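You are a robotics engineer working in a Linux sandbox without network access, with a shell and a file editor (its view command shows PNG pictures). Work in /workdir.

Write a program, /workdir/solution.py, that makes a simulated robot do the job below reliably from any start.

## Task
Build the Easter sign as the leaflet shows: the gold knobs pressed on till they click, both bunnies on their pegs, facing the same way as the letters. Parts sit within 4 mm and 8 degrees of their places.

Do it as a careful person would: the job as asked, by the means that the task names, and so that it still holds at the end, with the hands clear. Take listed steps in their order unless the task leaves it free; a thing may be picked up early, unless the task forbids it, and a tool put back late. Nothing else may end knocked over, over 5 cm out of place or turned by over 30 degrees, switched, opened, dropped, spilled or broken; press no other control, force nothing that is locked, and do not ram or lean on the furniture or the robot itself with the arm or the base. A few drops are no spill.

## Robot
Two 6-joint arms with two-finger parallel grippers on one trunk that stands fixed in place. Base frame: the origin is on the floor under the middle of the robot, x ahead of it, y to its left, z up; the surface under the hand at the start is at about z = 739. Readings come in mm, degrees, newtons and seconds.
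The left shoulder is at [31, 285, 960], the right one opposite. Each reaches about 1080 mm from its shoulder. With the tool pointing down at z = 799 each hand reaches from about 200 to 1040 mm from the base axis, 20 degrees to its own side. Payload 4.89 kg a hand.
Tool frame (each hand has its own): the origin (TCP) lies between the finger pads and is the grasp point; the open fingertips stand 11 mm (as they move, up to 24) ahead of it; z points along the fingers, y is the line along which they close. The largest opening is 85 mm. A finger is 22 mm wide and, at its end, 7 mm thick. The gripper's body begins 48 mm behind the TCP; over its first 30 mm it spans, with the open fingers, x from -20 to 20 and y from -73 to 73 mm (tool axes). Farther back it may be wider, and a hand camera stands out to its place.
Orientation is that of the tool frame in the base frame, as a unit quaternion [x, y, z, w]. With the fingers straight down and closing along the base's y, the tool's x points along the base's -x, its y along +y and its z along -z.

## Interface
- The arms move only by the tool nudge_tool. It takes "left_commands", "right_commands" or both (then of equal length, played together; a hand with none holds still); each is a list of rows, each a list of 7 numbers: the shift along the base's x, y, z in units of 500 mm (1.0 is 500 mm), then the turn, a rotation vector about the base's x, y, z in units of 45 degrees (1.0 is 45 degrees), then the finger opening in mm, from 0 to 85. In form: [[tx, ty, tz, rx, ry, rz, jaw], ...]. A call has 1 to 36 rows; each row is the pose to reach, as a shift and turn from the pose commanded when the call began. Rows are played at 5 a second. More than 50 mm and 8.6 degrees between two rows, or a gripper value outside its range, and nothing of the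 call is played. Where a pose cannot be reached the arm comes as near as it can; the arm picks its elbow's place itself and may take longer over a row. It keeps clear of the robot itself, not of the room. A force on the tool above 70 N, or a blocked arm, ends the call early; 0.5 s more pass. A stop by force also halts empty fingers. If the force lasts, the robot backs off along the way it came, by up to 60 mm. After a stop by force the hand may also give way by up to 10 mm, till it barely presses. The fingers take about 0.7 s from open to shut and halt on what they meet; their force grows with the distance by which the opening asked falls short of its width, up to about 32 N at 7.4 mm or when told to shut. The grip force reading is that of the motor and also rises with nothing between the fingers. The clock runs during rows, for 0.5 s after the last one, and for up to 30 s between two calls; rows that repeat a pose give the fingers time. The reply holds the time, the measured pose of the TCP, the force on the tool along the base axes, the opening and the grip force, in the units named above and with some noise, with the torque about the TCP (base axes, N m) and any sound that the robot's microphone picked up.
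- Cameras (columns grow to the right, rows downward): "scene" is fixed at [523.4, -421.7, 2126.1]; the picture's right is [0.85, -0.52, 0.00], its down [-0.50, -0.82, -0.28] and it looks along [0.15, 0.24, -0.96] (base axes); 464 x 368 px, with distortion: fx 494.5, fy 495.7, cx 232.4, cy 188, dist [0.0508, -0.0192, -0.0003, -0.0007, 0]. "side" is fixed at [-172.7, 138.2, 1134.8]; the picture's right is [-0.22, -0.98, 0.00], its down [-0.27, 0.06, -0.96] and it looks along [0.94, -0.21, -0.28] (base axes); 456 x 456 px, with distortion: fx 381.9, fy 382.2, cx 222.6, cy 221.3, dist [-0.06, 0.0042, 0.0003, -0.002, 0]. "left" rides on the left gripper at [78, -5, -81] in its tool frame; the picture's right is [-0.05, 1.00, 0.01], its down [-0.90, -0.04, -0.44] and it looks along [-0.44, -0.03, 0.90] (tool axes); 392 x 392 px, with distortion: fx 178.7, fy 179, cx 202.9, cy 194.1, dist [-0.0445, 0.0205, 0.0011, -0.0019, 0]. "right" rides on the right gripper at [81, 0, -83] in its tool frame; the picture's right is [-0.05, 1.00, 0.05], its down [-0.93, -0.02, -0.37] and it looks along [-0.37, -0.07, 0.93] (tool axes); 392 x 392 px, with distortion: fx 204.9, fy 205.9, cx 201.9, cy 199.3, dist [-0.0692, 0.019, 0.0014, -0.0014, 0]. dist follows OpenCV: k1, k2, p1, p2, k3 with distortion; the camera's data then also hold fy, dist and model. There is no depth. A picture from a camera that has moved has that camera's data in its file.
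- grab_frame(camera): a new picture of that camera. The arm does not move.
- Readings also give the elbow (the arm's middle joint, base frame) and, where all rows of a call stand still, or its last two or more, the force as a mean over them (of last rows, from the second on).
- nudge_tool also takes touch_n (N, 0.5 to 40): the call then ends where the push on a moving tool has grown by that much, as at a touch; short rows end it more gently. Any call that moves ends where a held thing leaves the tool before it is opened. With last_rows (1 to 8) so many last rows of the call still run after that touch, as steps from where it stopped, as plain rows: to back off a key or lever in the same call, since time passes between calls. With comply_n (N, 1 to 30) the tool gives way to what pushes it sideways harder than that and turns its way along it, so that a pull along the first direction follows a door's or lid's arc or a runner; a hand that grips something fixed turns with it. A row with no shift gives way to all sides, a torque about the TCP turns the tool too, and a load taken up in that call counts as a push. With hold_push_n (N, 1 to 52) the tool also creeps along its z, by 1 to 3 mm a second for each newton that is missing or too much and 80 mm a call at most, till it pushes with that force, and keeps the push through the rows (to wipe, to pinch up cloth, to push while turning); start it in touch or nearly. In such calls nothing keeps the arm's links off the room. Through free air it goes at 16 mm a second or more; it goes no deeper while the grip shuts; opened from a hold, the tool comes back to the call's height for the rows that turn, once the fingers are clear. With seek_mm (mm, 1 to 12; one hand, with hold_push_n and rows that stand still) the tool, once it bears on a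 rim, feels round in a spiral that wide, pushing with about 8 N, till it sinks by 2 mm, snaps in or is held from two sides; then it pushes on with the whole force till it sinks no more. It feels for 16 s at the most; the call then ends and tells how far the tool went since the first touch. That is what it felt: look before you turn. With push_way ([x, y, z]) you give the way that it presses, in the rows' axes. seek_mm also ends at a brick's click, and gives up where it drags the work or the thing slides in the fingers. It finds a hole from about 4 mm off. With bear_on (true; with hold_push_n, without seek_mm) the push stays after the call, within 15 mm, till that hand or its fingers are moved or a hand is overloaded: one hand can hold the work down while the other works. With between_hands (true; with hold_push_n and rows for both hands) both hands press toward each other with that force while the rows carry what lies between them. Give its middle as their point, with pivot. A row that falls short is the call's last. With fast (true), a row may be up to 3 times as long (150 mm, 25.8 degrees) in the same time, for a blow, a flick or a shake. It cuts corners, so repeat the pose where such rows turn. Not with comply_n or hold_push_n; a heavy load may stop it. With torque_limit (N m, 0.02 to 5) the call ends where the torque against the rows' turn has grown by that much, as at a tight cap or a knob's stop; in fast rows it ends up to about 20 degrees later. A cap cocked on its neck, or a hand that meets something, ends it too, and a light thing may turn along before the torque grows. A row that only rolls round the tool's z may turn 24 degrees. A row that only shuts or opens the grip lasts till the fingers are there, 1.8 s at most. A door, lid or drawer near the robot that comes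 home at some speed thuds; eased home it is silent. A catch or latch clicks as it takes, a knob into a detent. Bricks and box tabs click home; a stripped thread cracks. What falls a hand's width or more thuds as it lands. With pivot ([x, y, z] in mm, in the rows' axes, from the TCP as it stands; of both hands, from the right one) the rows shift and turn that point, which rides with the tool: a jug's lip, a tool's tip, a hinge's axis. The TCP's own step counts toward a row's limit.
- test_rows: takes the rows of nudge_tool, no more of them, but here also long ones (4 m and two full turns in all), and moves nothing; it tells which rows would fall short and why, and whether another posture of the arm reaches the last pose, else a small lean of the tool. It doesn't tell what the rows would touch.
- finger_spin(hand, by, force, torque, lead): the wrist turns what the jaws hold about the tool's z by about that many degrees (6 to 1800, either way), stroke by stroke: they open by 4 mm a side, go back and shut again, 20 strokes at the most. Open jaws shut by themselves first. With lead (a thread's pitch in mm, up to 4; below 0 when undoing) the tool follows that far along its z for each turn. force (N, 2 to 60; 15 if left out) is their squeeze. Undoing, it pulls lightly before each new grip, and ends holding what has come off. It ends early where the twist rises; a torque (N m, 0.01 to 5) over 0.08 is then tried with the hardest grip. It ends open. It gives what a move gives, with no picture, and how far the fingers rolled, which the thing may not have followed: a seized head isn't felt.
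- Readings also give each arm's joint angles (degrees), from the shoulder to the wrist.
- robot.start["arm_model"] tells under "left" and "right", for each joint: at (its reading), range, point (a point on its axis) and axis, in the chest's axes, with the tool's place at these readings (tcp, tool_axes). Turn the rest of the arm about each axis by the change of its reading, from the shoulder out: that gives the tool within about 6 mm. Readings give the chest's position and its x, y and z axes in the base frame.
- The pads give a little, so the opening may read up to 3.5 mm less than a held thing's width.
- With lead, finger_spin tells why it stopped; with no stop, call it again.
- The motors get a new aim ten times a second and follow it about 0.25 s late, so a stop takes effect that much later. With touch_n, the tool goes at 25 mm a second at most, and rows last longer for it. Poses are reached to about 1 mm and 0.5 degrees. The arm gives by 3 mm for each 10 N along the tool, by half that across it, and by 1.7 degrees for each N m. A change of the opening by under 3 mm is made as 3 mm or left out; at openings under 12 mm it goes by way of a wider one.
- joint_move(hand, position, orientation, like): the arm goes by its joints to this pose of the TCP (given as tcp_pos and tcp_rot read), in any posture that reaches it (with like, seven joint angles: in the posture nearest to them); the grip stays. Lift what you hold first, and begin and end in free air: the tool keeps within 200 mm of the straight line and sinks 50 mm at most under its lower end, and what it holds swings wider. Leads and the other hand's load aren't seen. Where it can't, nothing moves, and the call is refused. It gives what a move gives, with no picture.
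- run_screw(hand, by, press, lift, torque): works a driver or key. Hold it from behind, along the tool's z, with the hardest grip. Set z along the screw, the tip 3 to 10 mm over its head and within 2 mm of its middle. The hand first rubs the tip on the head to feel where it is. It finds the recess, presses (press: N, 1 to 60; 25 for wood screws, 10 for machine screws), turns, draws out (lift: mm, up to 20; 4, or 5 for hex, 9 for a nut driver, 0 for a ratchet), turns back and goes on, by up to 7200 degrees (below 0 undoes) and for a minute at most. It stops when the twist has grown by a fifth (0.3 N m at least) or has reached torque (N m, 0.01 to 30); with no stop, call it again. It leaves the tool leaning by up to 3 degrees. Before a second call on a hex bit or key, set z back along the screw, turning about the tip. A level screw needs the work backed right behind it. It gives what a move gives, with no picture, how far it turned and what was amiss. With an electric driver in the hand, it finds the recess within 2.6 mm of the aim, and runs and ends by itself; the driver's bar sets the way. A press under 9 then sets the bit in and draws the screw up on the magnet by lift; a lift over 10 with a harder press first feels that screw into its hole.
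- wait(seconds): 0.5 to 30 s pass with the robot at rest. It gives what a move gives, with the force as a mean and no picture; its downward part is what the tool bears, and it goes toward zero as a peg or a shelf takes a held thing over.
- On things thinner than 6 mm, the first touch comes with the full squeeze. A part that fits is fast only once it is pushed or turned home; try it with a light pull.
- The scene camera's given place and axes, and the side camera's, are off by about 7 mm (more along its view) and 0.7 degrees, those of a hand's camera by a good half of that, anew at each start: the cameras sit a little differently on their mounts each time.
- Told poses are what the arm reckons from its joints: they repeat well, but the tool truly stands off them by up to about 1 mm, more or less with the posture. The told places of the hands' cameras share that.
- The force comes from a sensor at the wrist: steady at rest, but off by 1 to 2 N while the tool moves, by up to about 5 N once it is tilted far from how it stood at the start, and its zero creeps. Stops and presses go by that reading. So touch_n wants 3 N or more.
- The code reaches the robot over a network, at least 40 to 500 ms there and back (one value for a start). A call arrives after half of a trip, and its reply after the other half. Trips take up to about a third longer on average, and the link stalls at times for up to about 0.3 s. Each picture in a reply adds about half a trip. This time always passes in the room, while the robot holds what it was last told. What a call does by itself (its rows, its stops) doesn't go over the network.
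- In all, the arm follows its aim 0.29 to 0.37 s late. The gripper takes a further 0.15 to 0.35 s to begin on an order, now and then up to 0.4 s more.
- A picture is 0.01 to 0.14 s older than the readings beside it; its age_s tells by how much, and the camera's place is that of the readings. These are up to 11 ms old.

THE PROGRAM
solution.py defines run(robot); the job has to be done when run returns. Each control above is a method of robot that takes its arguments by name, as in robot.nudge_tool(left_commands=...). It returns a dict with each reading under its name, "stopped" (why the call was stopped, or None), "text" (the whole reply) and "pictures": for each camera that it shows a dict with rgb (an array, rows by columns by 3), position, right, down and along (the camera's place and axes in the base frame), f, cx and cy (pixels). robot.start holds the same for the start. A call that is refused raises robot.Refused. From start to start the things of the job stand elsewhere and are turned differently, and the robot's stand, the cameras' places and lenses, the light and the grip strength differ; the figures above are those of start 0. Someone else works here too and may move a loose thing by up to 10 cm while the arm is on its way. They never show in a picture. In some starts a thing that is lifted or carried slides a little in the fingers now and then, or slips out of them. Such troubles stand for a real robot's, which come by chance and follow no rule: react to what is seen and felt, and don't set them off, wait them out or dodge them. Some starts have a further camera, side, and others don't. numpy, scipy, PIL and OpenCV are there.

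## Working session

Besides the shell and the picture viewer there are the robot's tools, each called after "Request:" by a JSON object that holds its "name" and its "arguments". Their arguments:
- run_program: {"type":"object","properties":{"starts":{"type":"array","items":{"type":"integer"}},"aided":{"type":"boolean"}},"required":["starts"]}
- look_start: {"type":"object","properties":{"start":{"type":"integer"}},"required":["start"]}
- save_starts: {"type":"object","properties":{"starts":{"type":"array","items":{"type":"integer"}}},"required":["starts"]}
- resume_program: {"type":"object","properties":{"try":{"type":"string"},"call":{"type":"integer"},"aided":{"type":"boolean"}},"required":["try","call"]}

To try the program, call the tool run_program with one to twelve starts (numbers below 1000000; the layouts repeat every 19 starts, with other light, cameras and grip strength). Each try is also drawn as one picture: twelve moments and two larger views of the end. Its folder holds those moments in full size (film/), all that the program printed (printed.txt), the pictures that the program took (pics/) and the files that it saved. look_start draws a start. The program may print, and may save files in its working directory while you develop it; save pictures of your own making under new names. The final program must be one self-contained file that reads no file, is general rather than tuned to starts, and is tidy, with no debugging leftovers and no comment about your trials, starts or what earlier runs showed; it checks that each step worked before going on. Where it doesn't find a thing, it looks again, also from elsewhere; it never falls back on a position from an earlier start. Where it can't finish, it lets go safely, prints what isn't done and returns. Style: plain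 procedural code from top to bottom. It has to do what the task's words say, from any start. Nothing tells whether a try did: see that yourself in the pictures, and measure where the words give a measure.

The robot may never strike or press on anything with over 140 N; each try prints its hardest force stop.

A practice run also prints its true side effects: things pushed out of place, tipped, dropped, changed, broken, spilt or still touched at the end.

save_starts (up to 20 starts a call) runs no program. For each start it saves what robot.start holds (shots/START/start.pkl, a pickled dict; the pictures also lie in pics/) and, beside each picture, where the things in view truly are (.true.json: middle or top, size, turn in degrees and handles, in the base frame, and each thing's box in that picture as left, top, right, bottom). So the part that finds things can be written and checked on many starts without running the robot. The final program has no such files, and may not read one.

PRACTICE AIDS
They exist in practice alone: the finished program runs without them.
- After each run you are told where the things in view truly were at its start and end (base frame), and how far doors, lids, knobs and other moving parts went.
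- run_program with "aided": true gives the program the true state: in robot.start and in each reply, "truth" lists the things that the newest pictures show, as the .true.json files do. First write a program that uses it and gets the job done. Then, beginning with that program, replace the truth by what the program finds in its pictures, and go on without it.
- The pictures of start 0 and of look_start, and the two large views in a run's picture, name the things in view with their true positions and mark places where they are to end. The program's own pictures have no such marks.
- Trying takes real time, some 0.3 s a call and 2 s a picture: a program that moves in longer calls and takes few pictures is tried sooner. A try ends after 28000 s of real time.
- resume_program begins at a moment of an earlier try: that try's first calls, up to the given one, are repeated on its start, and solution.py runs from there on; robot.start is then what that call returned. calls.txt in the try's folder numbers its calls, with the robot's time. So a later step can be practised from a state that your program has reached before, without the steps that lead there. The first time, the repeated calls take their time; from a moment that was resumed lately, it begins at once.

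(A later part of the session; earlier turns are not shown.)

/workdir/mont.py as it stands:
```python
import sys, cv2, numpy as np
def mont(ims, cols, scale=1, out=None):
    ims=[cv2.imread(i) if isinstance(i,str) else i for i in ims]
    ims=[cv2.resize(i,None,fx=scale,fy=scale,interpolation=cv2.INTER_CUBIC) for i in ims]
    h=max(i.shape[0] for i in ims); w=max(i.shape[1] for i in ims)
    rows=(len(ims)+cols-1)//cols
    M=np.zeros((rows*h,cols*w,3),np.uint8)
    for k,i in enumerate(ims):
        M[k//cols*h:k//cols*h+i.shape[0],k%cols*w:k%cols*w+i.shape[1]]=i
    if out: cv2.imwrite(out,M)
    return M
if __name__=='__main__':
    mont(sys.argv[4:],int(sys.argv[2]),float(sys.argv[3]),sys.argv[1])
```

```bash
cd /workdir; cat > geo.py <<'E'
import numpy as np, cv2, json
def load(path):
    p=json.load(open(path.replace('.png','.json')))
    p={k:(np.array(v,float) if isinstance(v,list) else v) for k,v in p.items()}
    p['rgb']=cv2.imread(path)[:,:,::-1].copy()
    return p
def ray(p,uv):
    K=np.array([[p['f'],0,p['cx']],[0,p['fy'],p['cy']],[0,0,1]])
    n=cv2.undistortPoints(np.array(uv,float).reshape(-1,1,2),K,p['dist']).reshape(-1,2)
    return n[:,:1]*p['right']+n[:,1:]*p['down']+p['along']
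def onz(p,uv,z):
    d=ray(p,uv); return p['position']+d*((z-p['position'][2])/d[:,2:])
E
python3 -c "
from geo import *
p=load('shots/4/pics/000_scene.png')
f=lambda x,y:(x/1.4,(y-515)/1.4)
print(onz(p,[f(270,765),f(468,820),f(458,880),f(255,825)],773))
print(onz(p,[f(253,870),f(478,922)],748))
for z in (900,950,1000):print(onz(p,[f(198,982)],z))
"
cat > solution.py <<'E'
import numpy as np, pickle
from scipy.spatial.transform import Rotation as Rot
def run(robot):
    st={'r':robot.start}
    cmd={h:[np.array(robot.start[h+'_tcp_pos'],float),Rot.from_quat(robot.start[h+'_tcp_rot']).as_matrix()] for h in('left','right')}
    eye={}
    for h in cmd:
        p=robot.start['pictures'][h]; R=cmd[h][1]
        eye[h]=(R.T@(p['position']-cmd[h][0]),R.T@np.c_[p['right'],p['down'],p['along']])
    log=[]
    def go(h,p,R,jaw=85,**kw):
        p0,R0=cmd[h]; d=np.array(p)-p0; w=Rot.from_matrix(R@R0.T).as_rotvec(degrees=True)
        n=int(max(np.linalg.norm(d)/40,np.linalg.norm(w)/8))+1
        rows=[[*(d*k/n/500),*(w*k/n/45),jaw] for k in range(1,n+1)]
        rows+=[rows[-1]]*2
        rows=np.array(rows).tolist()
        t=robot.test_rows(**{h+'_commands':rows})
        print('TEST',{k:v for k,v in t.items() if k!='pictures'} if len(log)<1 else t['text'][:300])
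        r=robot.nudge_tool(**{h+'_commands':rows},**kw)
        cmd[h]=[np.array(p,float),R]
        if len(log)<1: print(r['text'],r.keys(),r['pictures'].keys())
        print(h,np.round(p,1),r[h+'_tcp_pos'],r[h+'_joint angles'],r['stopped'],list(r['pictures']))
        st['r']=r
    def look(h,target,dist,az,el):
        a=np.radians(az);e=np.radians(el)
        al=np.array([np.cos(a)*np.cos(e),np.sin(a)*np.cos(e),-np.sin(e)])
        ri=np.array([-np.sin(a),np.cos(a),0]); dn=np.cross(al,ri)
        Rc=np.c_[ri,dn,al]@Rot.from_euler('x',-12,degrees=True).as_matrix()
        R=Rot.from_matrix(Rc@eye[h][1].T).as_matrix()
        go(h,np.array(target)-al*dist-R@eye[h][0],R)
        g=robot.grab_frame(camera=h)
        if len(log)<1: print(g['text'],g.keys())
        log.append((h,g['pictures'][h],{k:v for k,v in st['r'].items() if k!='pictures'}))
    go('right',[450,-450,1100],cmd['right'][1])
    look('left',[800,-30,880],330,4,45)
    look('left',[830,90,930],190,4,40)
    look('left',[830,-130,930],190,4,40)
    look('left',[785,-100,840],190,4,45)
    look('left',[775,70,840],190,4,45)
    look('left',[605,-20,772],260,4,85)
    look('left',[600,80,772],170,4,80)
    look('left',[610,-120,772],170,4,80)
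    look('left',[492,14,772],200,4,80)
    look('left',[390,14,780],160,4,70)
    look('left',[391,239,780],250,4,70)
    look('left',[391,239,780],170,4,50)
    look('left',[560,270,810],220,4,60)
    look('left',[572,381,810],190,4,50)
    look('left',[572,381,800],170,-40,35)
    go('left',[450,450,1100],Rot.from_quat([0,1,0,0]).as_matrix())
    look('right',[640,-280,760],280,4,80)
    look('right',[776,-260,760],170,4,70)
    look('right',[776,-260,760],170,60,70)
    look('right',[717,-367,780],170,-20,50)
    look('right',[569,-373,780],200,4,50)
    look('right',[569,-373,780],160,4,30)
    look('right',[495,-246,780],160,30,35)
    pickle.dump(log,open('log.pkl','wb'))
E
```

```text
[[ 575.30646459 -180.99344267  773.        ]
 [ 544.87081642  214.58297696  773.        ]
 [ 658.48567233  231.00153837  773.        ]
 [ 694.14803503 -165.10602416  773.        ]]
[[ 775.50422521 -141.03038287  748.        ]
 [ 717.8905912   294.45501798  748.        ]]
[[ 956.37503617 -133.97953514  900.        ]]
[[ 942.84648325 -125.28285218  950.        ]]
[[ 929.31793034 -116.58616921 1000.        ]]
```

```bash
cd /workdir; python3 - <<'E'
s=open('solution.py').read()
a=s.index("    look('left',[800,-30,880]"); b=s.index("    look('left',[492,14,772]")
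s=s[:a]+"""    look('left',[825,87,870],330,7,42)
    look('left',[835,200,910],190,7,40)
    look('left',[865,-20,910],190,7,40)
    look('left',[800,-25,815],190,7,45)
    look('left',[770,190,815],190,7,50)
    look('left',[815,130,855],160,7,40)
    look('left',[618,25,772],260,4,85)
    look('left',[610,125,772],170,4,80)
    look('left',[626,-75,772],170,4,80)
"""+s[b:]
open('solution.py','w').write(s)
E
```

```text
(no output)
```

Request:
{"name": "run_program", "arguments": {"starts": [4], "aided": true}}

```text
start 4: the program ran to its end; ended at 57 s after 73 calls; force stops 0; side effects: none; picture: runs/004_start4/film.png
truly, at the start (base frame, mm): fence post middle [640.0, 356.0, 799.0], turned 94.0 degrees; fence post middle [572.0, 381.0, 799.0], turned -167.0 degrees; fence rail middle [492.0, 14.0, 772.0], turned -84.0 degrees; fence picket middle [652.0, 274.0, 814.0], turned -86.0 degrees; fence picket middle [609.0, 271.0, 814.0], turned -86.0 degrees; fence picket middle [566.0, 269.0, 814.0], turned -86.0 degrees; fence picket middle [522.0, 266.0, 814.0], turned -86.0 degrees; fence picket middle [479.0, 263.0, 814.0], turned -86.0 degrees; pink letter middle [751.0, -230.0, 779.0], turned 130.0 degrees; yellow letter middle [569.0, -373.0, 787.0], turned -81.0 degrees; green letter middle [495.0, -246.0, 787.0], turned -43.0 degrees; blue letter middle [684.0, -242.0, 787.0], turned 94.0 degrees; purple letter middle [717.0, -367.0, 787.0], turned -119.0 degrees; orange letter middle [776.0, -260.0, 765.0], turned 39.0 degrees; black bunny middle [391.0, 239.0, 786.0], turned -179.0 degrees; beige bunny middle [390.0, 14.0, 786.0], turned -81.0 degrees
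truly, at the end (base frame, mm): fence post middle [640.0, 356.0, 799.0], turned 94.0 degrees; fence post middle [572.0, 381.0, 799.0], turned -167.0 degrees; fence rail middle [492.0, 14.0, 772.0], turned -84.0 degrees; fence picket middle [652.0, 274.0, 814.0], turned -86.0 degrees; fence picket middle [609.0, 271.0, 814.0], turned -86.0 degrees; fence picket middle [566.0, 269.0, 814.0], turned -86.0 degrees; fence picket middle [522.0, 266.0, 814.0], turned -86.0 degrees; fence picket middle [479.0, 263.0, 814.0], turned -86.0 degrees; pink letter middle [751.0, -230.0, 779.0], turned 130.0 degrees; yellow letter middle [569.0, -373.0, 787.0], turned -81.0 degrees; green letter middle [495.0, -246.0, 787.0], turned -43.0 degrees; blue letter middle [684.0, -242.0, 787.0], turned 94.0 degrees; purple letter middle [717.0, -367.0, 787.0], turned -119.0 degrees; orange letter middle [776.0, -260.0, 765.0], turned 39.0 degrees; black bunny middle [391.0, 239.0, 786.0], turned -179.0 degrees; beige bunny middle [390.0, 14.0, 786.0], turned -81.0 degrees
8 932. ] [756.8, 181.2, 932.5] [10.7, 29.8, 0.0, 97.3, 156.5, 96.8, 13.7] None []
TEST every row is in reach
left [805.3 121.1 948.6] [804.9, 121.1, 948.4] [16.1, 36.8, 0.0, 88.5, 163.2, 102.8, 16.3] None []
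TEST every row is in reach
left [668.3  20.9 945.4] [668.2, 21.5, 945.9] [21.3, 36.3, 0.0, 69.8, 102.1, 86.2, 23.6] None []
TEST every row is in reach
left [660.6 120.9 860.4] [660.6, 121.2, 860.6] [14.2, 32.4, 0.0, 91.3, 124.1, 88.1, 16.5] None []
TEST every row is in reach
left [676.6 -79.1 860.4] [676.8, -79.1, 860.0] [28.7, 47.5, 0.0, 64.4, 112.8, 88.3, 31.0] None []
TEST every row is in reach
left [537.4   9.6 890. ] [537.5, 9.5, 889.9] [27.7, 25.3, 0.0, 97.8, 123.9, 88.3, 30.0] None []
TEST every row is in reach
left [427.9   9.  866.4] [427.9, 9.5, 866.8] [36.3, 17.2, 0.0, 117.5, 143.4, 95.0, 38.0] None []
TEST every row is in reach
left [398.2 231.9 951. ] [398.1, 231.9, 951.0] [9.1, -15.9, 0.0, 136.1, 130.3, 90.3, 11.0] None []
TEST every row is in reach
left [390.8 231.4 881.7] [390.6, 231.1, 881.6] [13.6, -4.3, 0.0, 154.9, 179.8, 96.7, 13.5] None []
TEST every row is in reach
left [552.5 261.9 953.6] [551.8, 262.3, 953.6] [2.9, 1.5, 0.0, 125.9, 147.4, 90.4, 4.6] None []
TEST every row is in reach
left [558.9 372.5 927. ] [558.8, 372.5, 927.6] [-13.3, 1.8, 0.0, 137.5, 168.7, 83.6, -9.7] None []
TEST every row is in reach
left [546.4 392.6 898. ] [546.5, 392.9, 897.9] [-34.9, 5.9, 0.0, 142.5, 160.3, 46.5, -72.8] None []
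TEST every row is in reach
left [ 450  450 1100] [449.5, 450.0, 1100.3] [-24.4, -17.1, 0.0, 110.6, 93.7, 90.0, -24.2] None []
TEST every row is in reach
right [ 666.1 -269.5  954.7] [666.0, -268.5, 954.4] [2.9, 21.3, 0.0, 92.9, 114.5, 93.3, -5.8] None []
TEST every row is in reach
right [ 805.5 -249.3  853. ] [805.0, -248.6, 852.9] [3.9, 41.3, 0.0, 80.4, 131.9, 93.2, -5.2] None []
TEST every row is in reach
right [ 783.6 -229.5  853. ] [783.6, -229.2, 853.2] [2.2, 39.1, 0.0, 83.9, 131.4, 83.1, -61.9] None []
TEST every row is in reach
right [ 716.7 -357.7  877.7] [716.9, -357.2, 877.7] [-1.6, 27.9, 0.0, 111.2, 167.2, 102.6, 11.4] None []
TEST every row is in reach
right [ 545.8 -366.   900.7] [546.3, -365.7, 900.4] [-11.9, 5.0, 0.0, 140.9, 176.1, 85.4, -18.6] None []
TEST every row is in reach
right [ 540.5 -366.4  865.6] [541.1, -366.4, 866.0] [-15.9, 27.2, 0.0, 151.5, 227.7, 78.2, -17.7] None []
TEST every row is in reach
right [ 473.  -248.7  867.8] [472.6, -248.4, 867.5] [-8.5, 18.4, 0.0, 157.3, 215.9, 66.4, -33.4] None []
```

```bash
cd /workdir; ls runs/004_start4 runs/004_start4/pics | head -30 | xargs; head -c 2500 runs/004_start4/printed.txt; head -5 runs/004_start4/calls.txt | cut -c1-300; python3 -c "
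import pickle
from mont import mont
L=pickle.load(open('runs/004_start4/log.pkl','rb'))
im=[l[1]['rgb'][::-1,::-1,::-1].copy() for l in L]
mont(im[0:6],3,1.65,'v/a.png');mont(im[6:12],3,1.5,'v/b.png');mont(im[12:16]+im[16:18],3,1.5,'v/c.png');mont(im[18:],3,1.5,'v/d.png')
"
```

```text
runs/004_start4: calls.txt film film.png log.pkl pics printed.txt solution.py runs/004_start4/pics: 000_left.json 000_left.png 000_right.json 000_right.png 000_scene.json 000_scene.png 000_side.json 000_side.png 006_left.json 006_left.png 009_left.json 009_left.png 012_left.json 012_left.png 016_left.json 016_left.png 019_left.json 019_left.png 022_left.json 022_left.png
TEST {'stopped': None, 'text': 'every row is in reach', 'every row is in reach': '', 'truth': [{'name': 'fence post', 'centre': [640.0, 356.0, 799.0], 'size': [15.0, 15.0, 84.0], 'yaw': 94.0, 'tilt': 0, 'foot_top_z': [757.0, 841.0]}, {'name': 'fence post', 'centre': [572.0, 381.0, 799.0], 'size': [15.0, 15.0, 84.0], 'yaw': -167.0, 'tilt': 0, 'foot_top_z': [757.0, 841.0]}, {'name': 'fence rail', 'centre': [492.0, 14.0, 772.0], 'size': [280.0, 19.0, 8.0], 'yaw': -84.0, 'tilt': 0, 'foot_top_z': [769.0, 776.0]}, {'name': 'fence picket', 'centre': [652.0, 274.0, 814.0], 'size': [25.0, 6.0, 114.0], 'yaw': -86.0, 'tilt': 3, 'foot_top_z': [757.0, 871.0]}, {'name': 'fence picket', 'centre': [609.0, 271.0, 814.0], 'size': [25.0, 6.0, 114.0], 'yaw': -86.0, 'tilt': 3, 'foot_top_z': [757.0, 871.0]}, {'name': 'fence picket', 'centre': [566.0, 269.0, 814.0], 'size': [25.0, 6.0, 114.0], 'yaw': -86.0, 'tilt': 3, 'foot_top_z': [757.0, 871.0]}, {'name': 'fence picket', 'centre': [522.0, 266.0, 814.0], 'size': [25.0, 6.0, 114.0], 'yaw': -86.0, 'tilt': 3, 'foot_top_z': [757.0, 871.0]}, {'name': 'fence picket', 'centre': [479.0, 263.0, 814.0],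 'size': [25.0, 6.0, 114.0], 'yaw': -86.0, 'tilt': 3, 'foot_top_z': [757.0, 871.0]}, {'name': 'pink letter', 'centre': [751.0, -230.0, 779.0], 'size': [33.0, 12.0, 60.0], 'yaw': 130.0, 'tilt': 0, 'foot_top_z': [749.0, 809.0]}, {'name': 'yellow letter', 'centre': [569.0, -373.0, 787.0], 'size': [33.0, 12.0, 60.0], 'yaw': -81.0, 'tilt': 0, 'foot_top_z': [757.0, 817.0]}, {'name': 'green letter', 'centre': [495.0, -246.0, 787.0], 'size': [33.0, 12.0, 60.0], 'yaw': -43.0, 'tilt': 0, 'foot_top_z': [757.0, 817.0]}, {'name': 'blue letter', 'centre': [684.0, -242.0, 787.0], 'size': [33.0, 12.0, 60.0], 'yaw': 94.0, 'tilt': 0, 'foot_top_z': [757.0, 817.0]}, {'name': 'purple letter', 'centre': [717.0, -367.0, 787.0], 'size': [33.0, 12.0, 60.0], 'yaw': -119.0, 'tilt': 0, 'foot_top_z': [757.0, 817.0]}, {'name': 'orange letter', 'centre': [776.0, -260.0, 765.0], 'size': [33.0, 12.0, 60.0], 'yaw': 39.0, 'tilt': 91, 'foot_top_z': [748.0, 783.0]}, {'name': 'black bunny', 'centre': [391.0, 239.0, 786.0], 'size': [56.0, 35.0, 57.0], 'yaw': -179.0, 'tilt': 0, 'foot_top_z': [757.0, 814.0]}, {'name': 'beige bunny', 'centre': [390.0, 14.0, 786.0], 'size': [56.0, 35.0, 57.0], 'yaw': -81.0, 'tilt': 0, 'foot_top_z': [757.0, 814.0]}]}
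time_s: 2.3
left_tcp_pos: [621.2, 360.0, 1064.2]
left_tcp_rot: [0.001, 1.0, 0.0, 0.0]
left_wrist_force: [0.0, -0.1, -0.2]
left_mean fo1 0.1 s test_rows
2 2.3 s nudge_tool
3 2.4 s test_rows
4 5.1 s nudge_tool
5 5.1 s grab_frame
```

View /workdir/v/a.png

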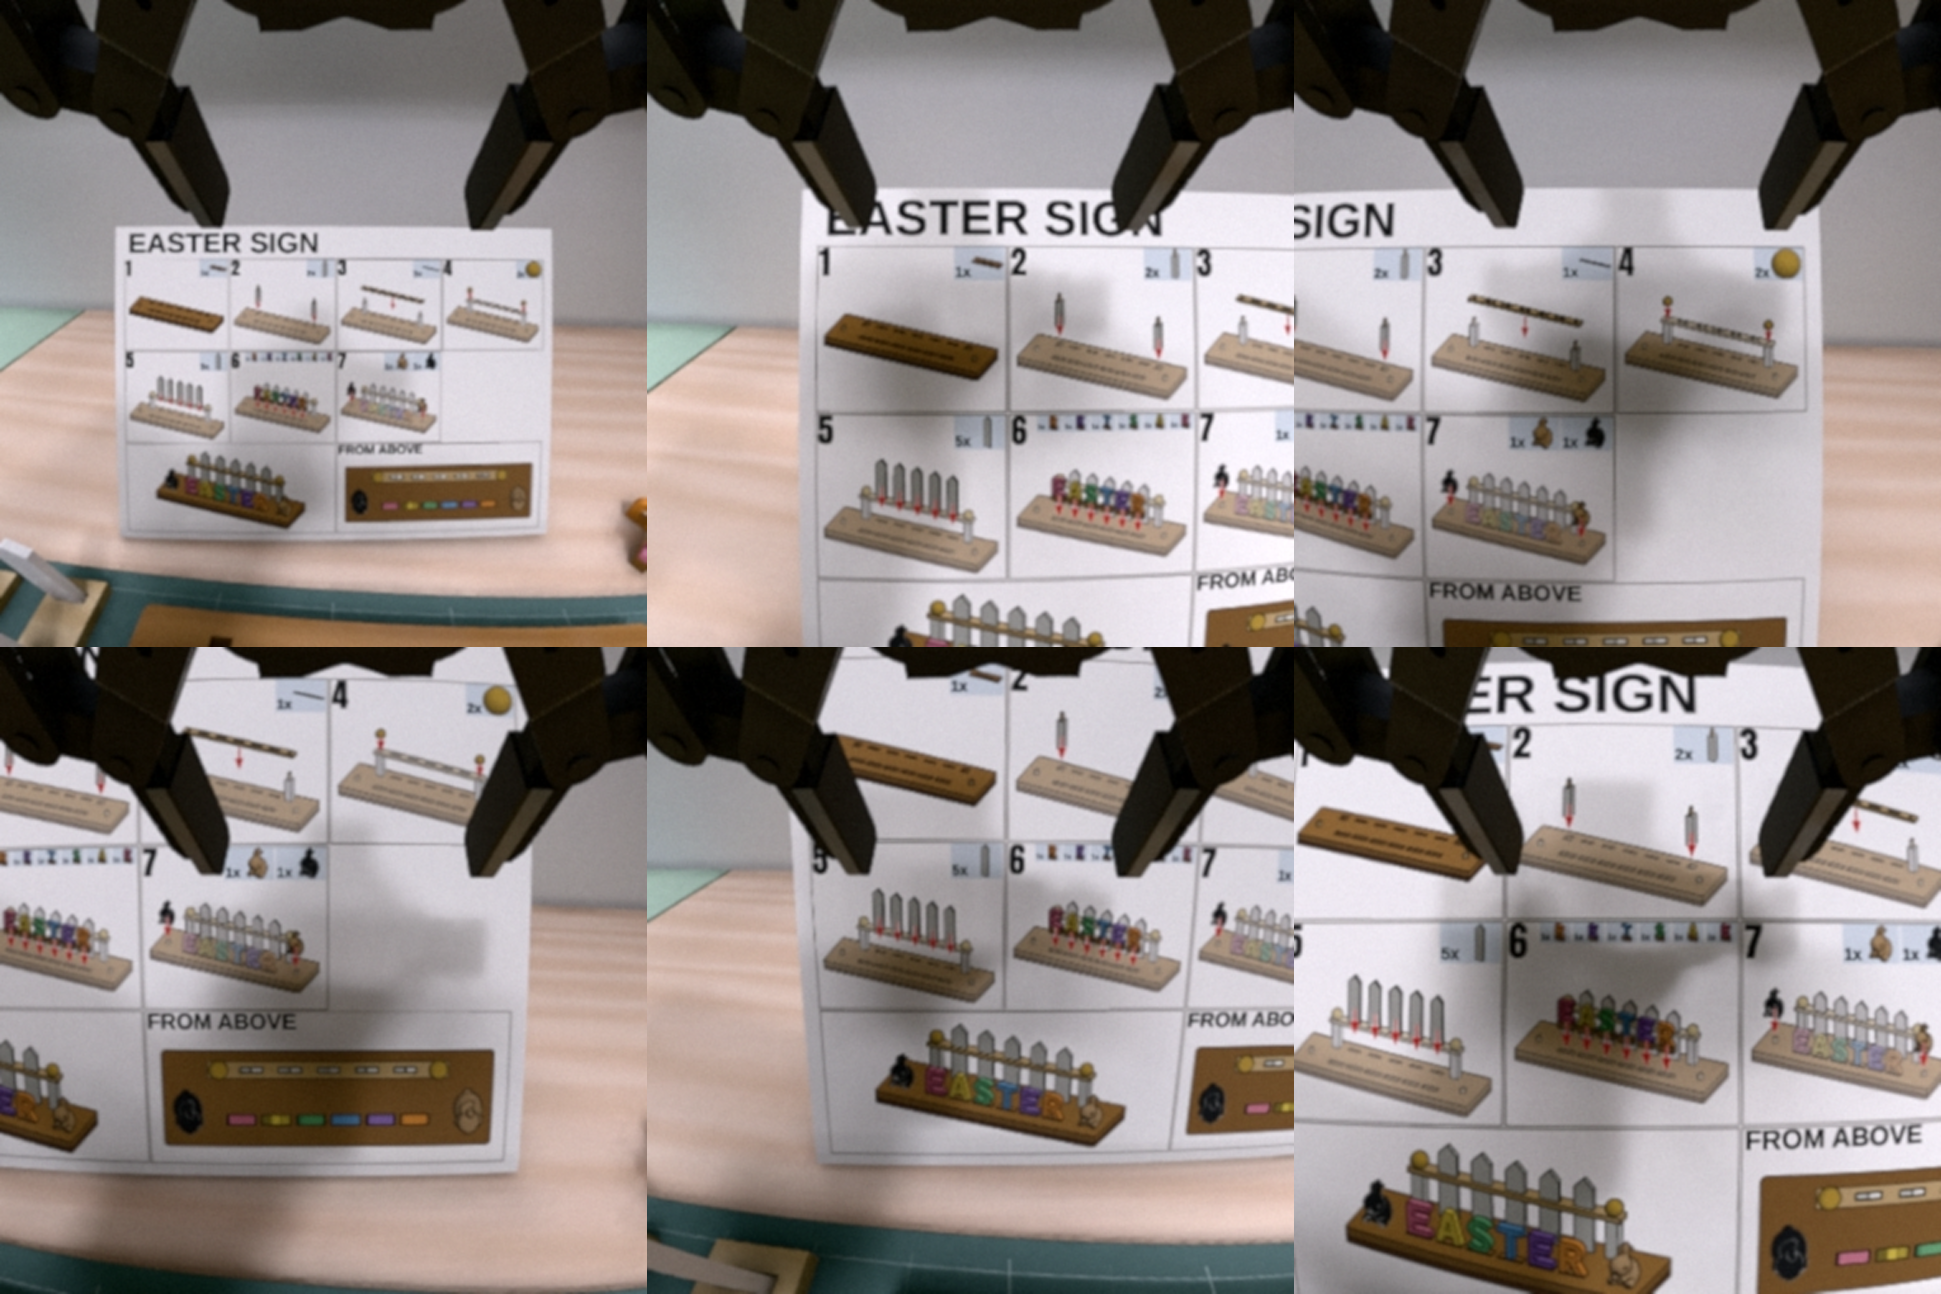

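View /workdir/v/b.png

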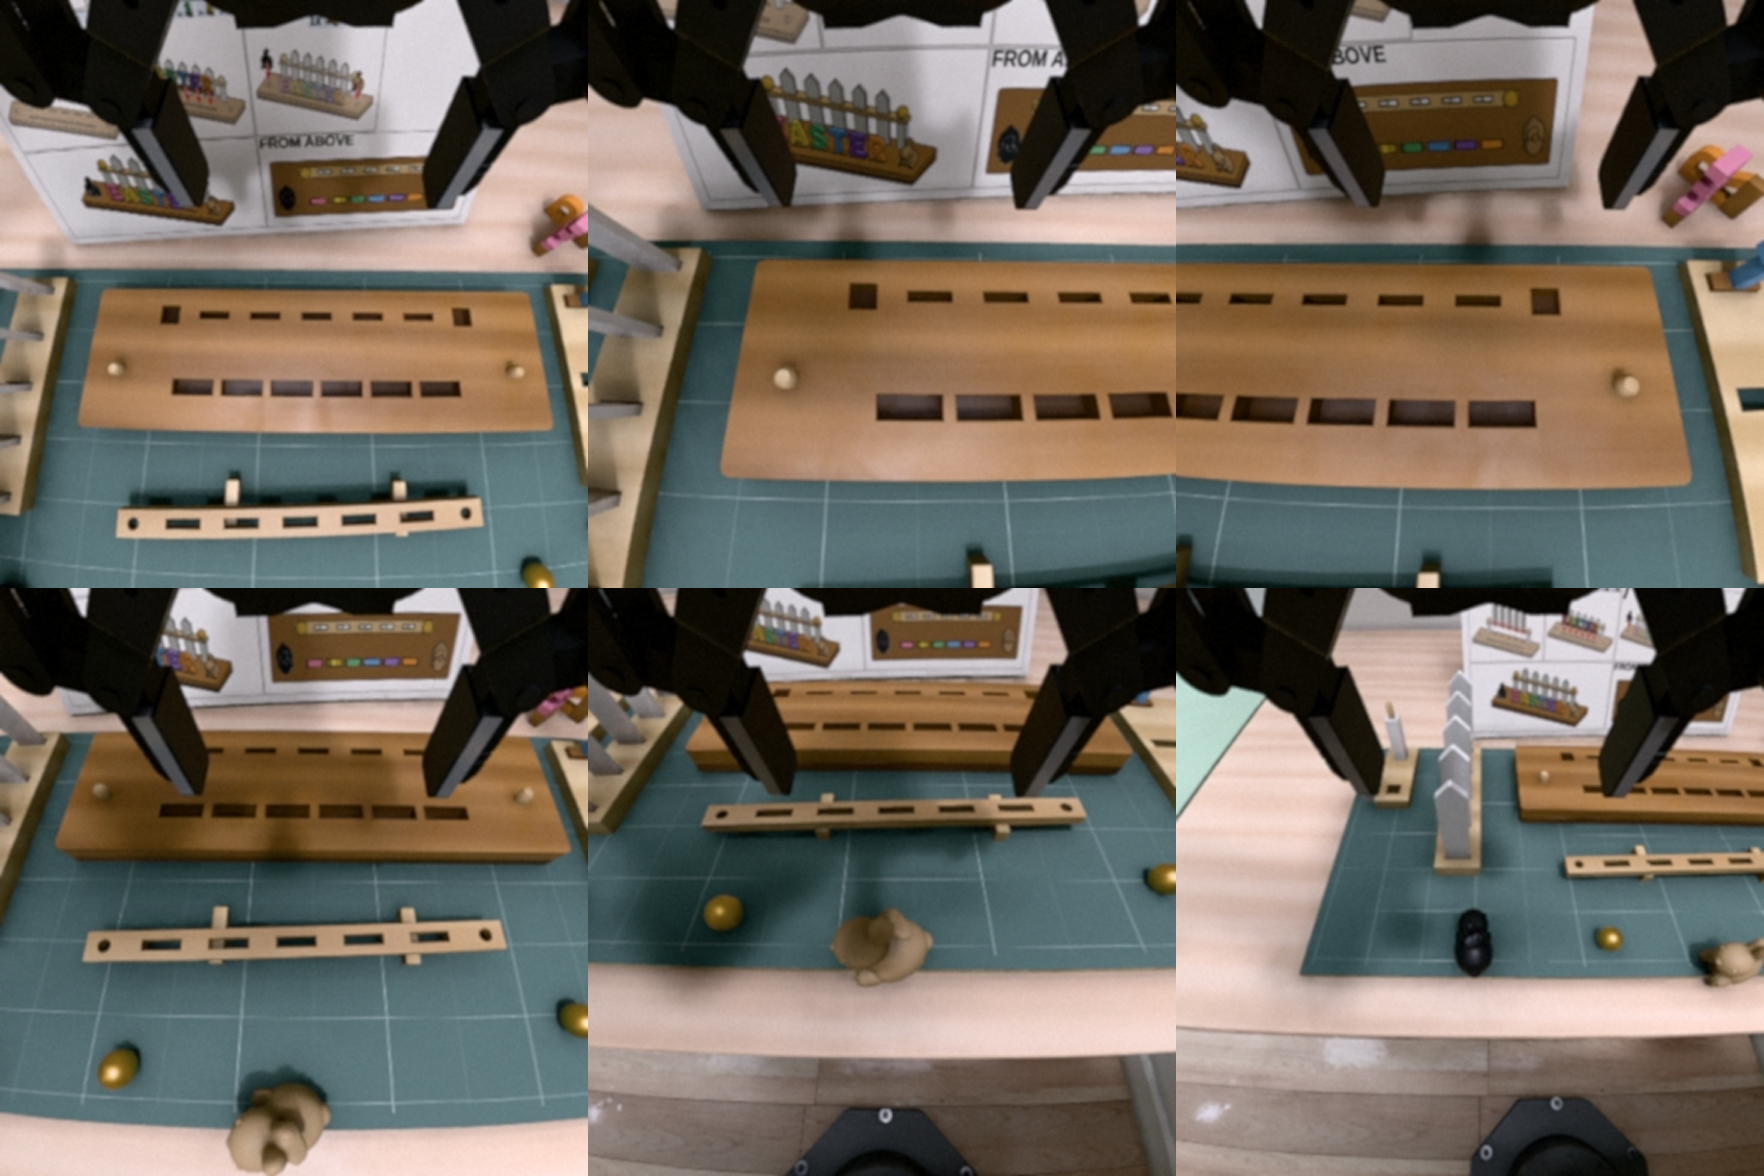

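View /workdir/v/c.png

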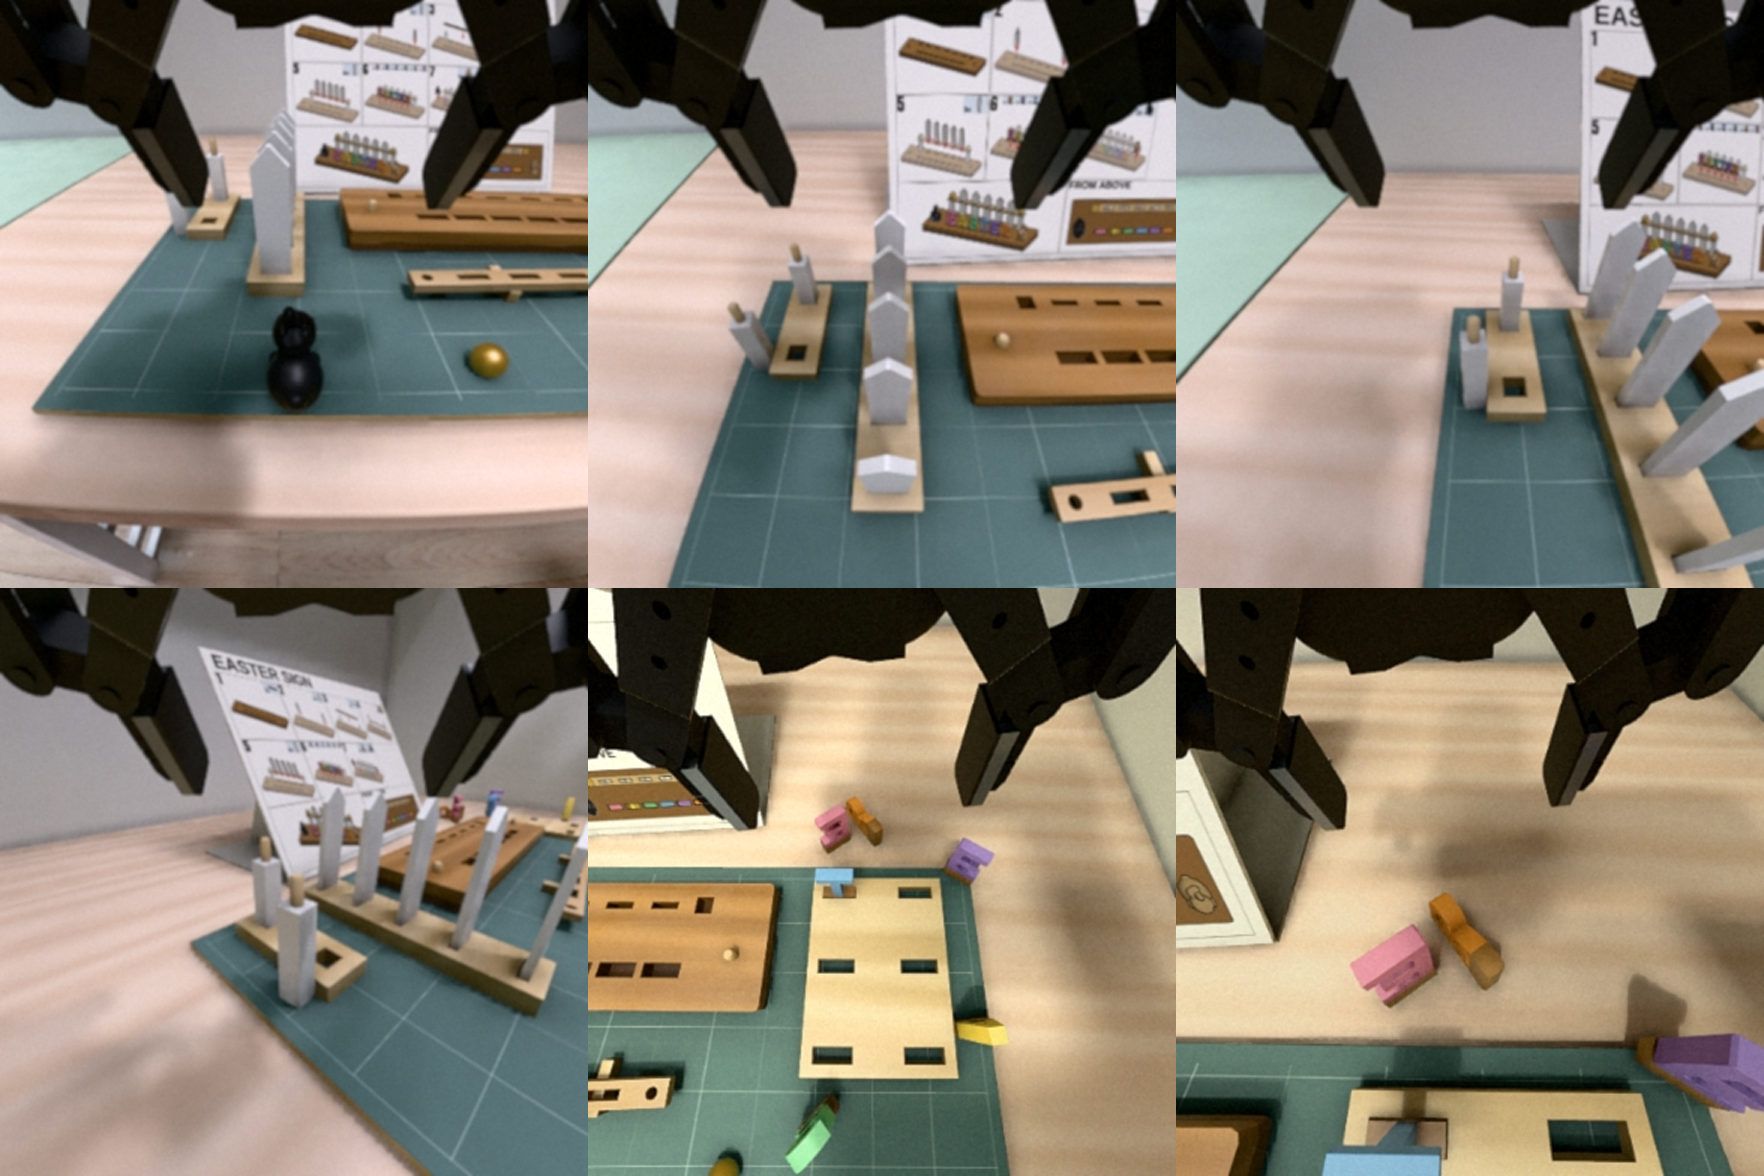

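View /workdir/v/d.png

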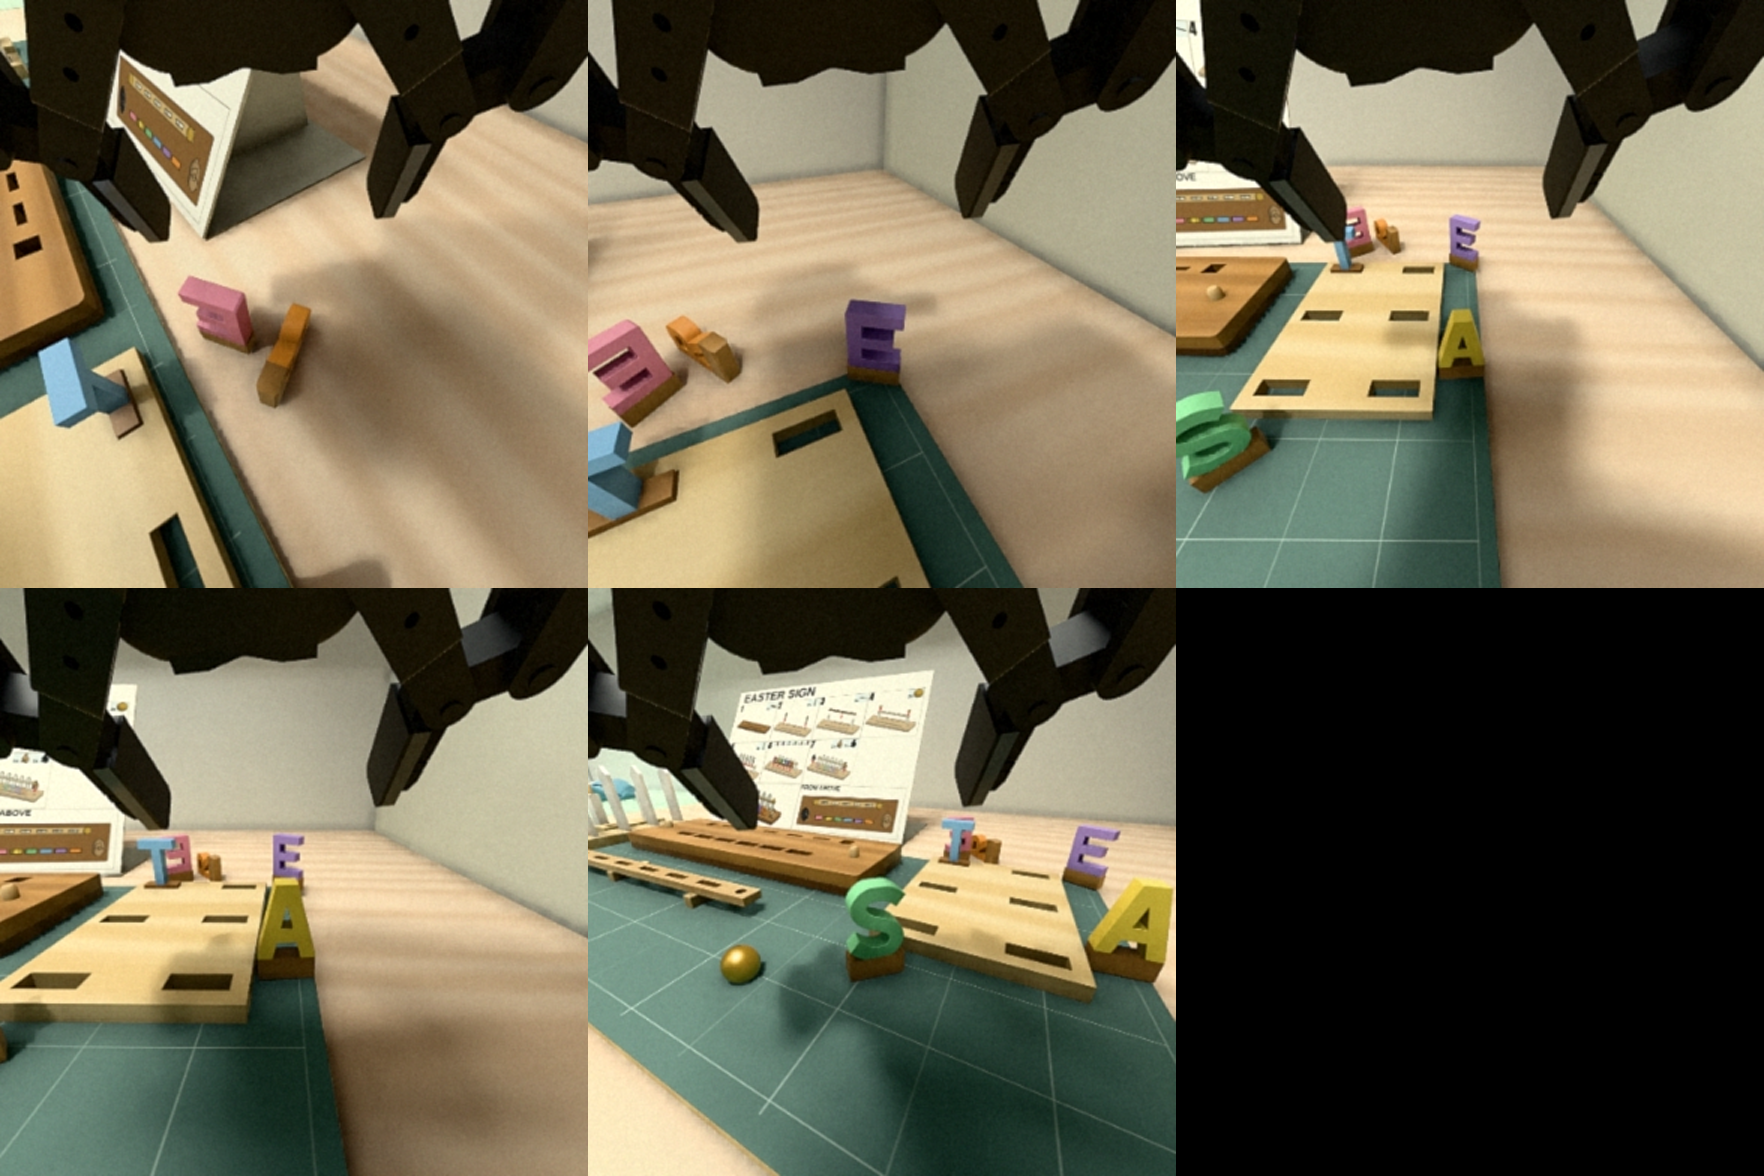

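```bash
cd /workdir; sed -n 2,45p runs/004_start4/printed.txt | grep -v truth\': | cut -c1-600
```

```text
time_s: 2.3
left_tcp_pos: [621.2, 360.0, 1064.2]
left_tcp_rot: [0.001, 1.0, 0.0, 0.0]
left_wrist_force: [0.0, -0.1, -0.2]
left_mean force: [-0.05, -0.02, -0.16]
left_wrist_torque: [0.02, 0.0, 0.01]
left_finger_gap: 85.3
left_gripper_force: 0.0
left_joint angles: [-7.6, 8.6, 0.0, 92.3, 100.8, 90.0, -7.8]
left_elbow: [124.0, 420.9, 1380.1]
right_tcp_pos: [450.0, -449.8, 1099.9]
right_tcp_rot: [0.0, 1.0, 0.0, 0.0]
right_wrist_force: [0.5, 0.3, 0.1]
right_mean force: [-0.27, -0.3, 0.23]
right_wrist_torque: [-0.04, 0.07, 0.01]
right_finger_gap: 85.3
right_gripper_force: 0.1
right_joint angles: [-24.4, -16.9, 0.0, 110.5, 93.6, 90.0, -24.4]
right_elbow: [-50.0, -362.9, 1366.9]
right joints allow a turn about the tool's z of: [200.0, -150.0]
chest position: [0.1, 0.1, 960.1]
chest axes: [[1.0, 0.0, 0.0], [0.0, 1.0, 0.0], [0.0, 0.0, 1.0]] dict_keys(['stopped', 'text', 'time_s', 'left_tcp_pos', 'left_tcp_rot', 'left_wrist_force', 'left_mean force', 'left_wrist_torque', 'left_finger_gap', 'left_gripper_force', 'left_joint angles', 'left_elbow', 'right_tcp_pos', 'right_tcp_rot', 'right_wrist_force', 'right_mean force', 'right_wrist_torque', 'right_finger_gap', 'right_gripper_force', 'right_joint angles', 'right_elbow', "right joints allow a turn about the tool's z of", 'chest position', 'chest axes', 'truth', 'pictures']) dict_keys([])
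right [ 450 -450 1100] [450.0, -449.8, 1099.9] [-24.4, -16.9, 0.0, 110.5, 93.6, 90.0, -24.4] None []
time_s: 5.1
left_tcp_pos: [693.0, 62.8, 1078.0]
left_tcp_rot: [-0.036, 0.945, 0.007, 0.325]
left_wrist_force: [-1.2, -1.3, -0.1]
left_mean force: [-0.77, -1.27, 0.45]
left_wrist_torque: [0.13, -0.02, 0.09]
left_finger_gap: 85.3
left_gripper_force: 0.0
left_joint angles: [24.3, 20.2, 0.0, 91.8, 146.5, 106.7, 23.5]
left_elbow: [190.9, 353.0, 1358.9]
right_tcp_pos: [449.9, -450.0, 1099.9]
right_tcp_rot: [0.001, 1.0, 0.0, 0.0]
right_wrist_force: [0.3, 0.0, 0.3]
right_mean force: [0.3, 0.22, 0.26]
right_wrist_torque: [0.01, 0.03, 0.01]
right_finger_gap: 85.3
right_gripper_force: 0.0
right_joint angles: [-24.4, -16.9, 0.0, 110.5, 93.6, 90.0, -24.4]
right_elbow: [-50.0, -362.9, 1366.9]
left joints allow a turn about the tool's z of: [190.0, -150.0]
```

```bash
cd /workdir; python3 -c "
import pickle,numpy as np,cv2
from mont import mont
from scipy.spatial.transform import Rotation as Rot
im=[];E=[]
for s in range(39):
    d=pickle.load(open(f'shots/{s}/start.pkl','rb'))
    for c,p in d['pictures'].items():
        if p.get('model')!='radial': print(s,c,p.get('model'))
    for h in('left','right'):
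        p=d['pictures'][h];R=Rot.from_quat(d[h+'_tcp_rot']).as_matrix()
        E.append([*(R.T@(p['position']-d[h+'_tcp_pos'])),*(R.T@p['along']),*(R.T@p['right']),p['f'],p['cx'],p['cy'],*p['dist'][:4]])
    i=d['pictures']['right']['rgb'][::-1,::-1,::-1].copy()[:260]
    cv2.putText(i,str(s),(5,20),0,.7,(0,255,255),2)
    im.append(i)
E=np.array(E);np.set_printoptions(precision=3,suppress=True,linewidth=200)
print(E.min(0));print(E.max(0))
mont(im[:25],5,1,'v/a.png')
"; grep -n "age_s\|picture" runs/004_start4/printed.txt | cut -c1-400 | tail -3; fc-list | grep -i "bold" | head; python3 -c "import matplotlib; print(matplotlib.__version__)"; pip list 2>/dev/null | xargs; free -g
```

```text
[ 73.9    -6.9   -85.7    -0.508  -0.069   0.861  -0.097   0.993  -0.101 172.9   184.2   186.6    -0.081  -0.01   -0.003  -0.003]
[ 86.275   6.6   -76.5    -0.35    0.069   0.936   0.111   1.      0.1   240.6   207.8   207.8    -0.004   0.041   0.003   0.002]
23:chest axes: [[1.0, 0.0, 0.0], [0.0, 1.0, 0.0], [0.0, 0.0, 1.0]] dict_keys(['stopped', 'text', 'time_s', 'left_tcp_pos', 'left_tcp_rot', 'left_wrist_force', 'left_mean force', 'left_wrist_torque', 'left_finger_gap', 'left_gripper_force', 'left_joint angles', 'left_elbow', 'right_tcp_pos', 'right_tcp_rot', 'right_wrist_force', 'right_mean force', 'right_wrist_torque', 'right_finger_gap', 'right_g
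47:chest axes: [[1.0, 0.0, 0.0], [0.0, 1.0, 0.0001], [0.0, -0.0001, 1.0]] dict_keys(['stopped', 'text', 'time_s', 'left_tcp_pos', 'left_tcp_rot', 'left_wrist_force', 'left_mean force', 'left_wrist_torque', 'left_finger_gap', 'left_gripper_force', 'left_joint angles', 'left_elbow', 'right_tcp_pos', 'right_tcp_rot', 'right_wrist_force', 'right_mean force', 'right_wrist_torque', 'right_finger_gap', '
49:taken dict_keys(['stopped', 'text', 'taken', 'truth', 'pictures'])

               total        used        free      shared  buff/cache   available
Mem:               3           0           3           0           0           3
Swap:              0           0           0bash: fc-list: command not found
Traceback (most recent call last):
  File "<string>", line 1, in <module>
    import matplotlib; print(matplotlib.__version__)
    ^^^^^^^^^^^^^^^^^
ModuleNotFoundError: No module named 'matplotlib'
```

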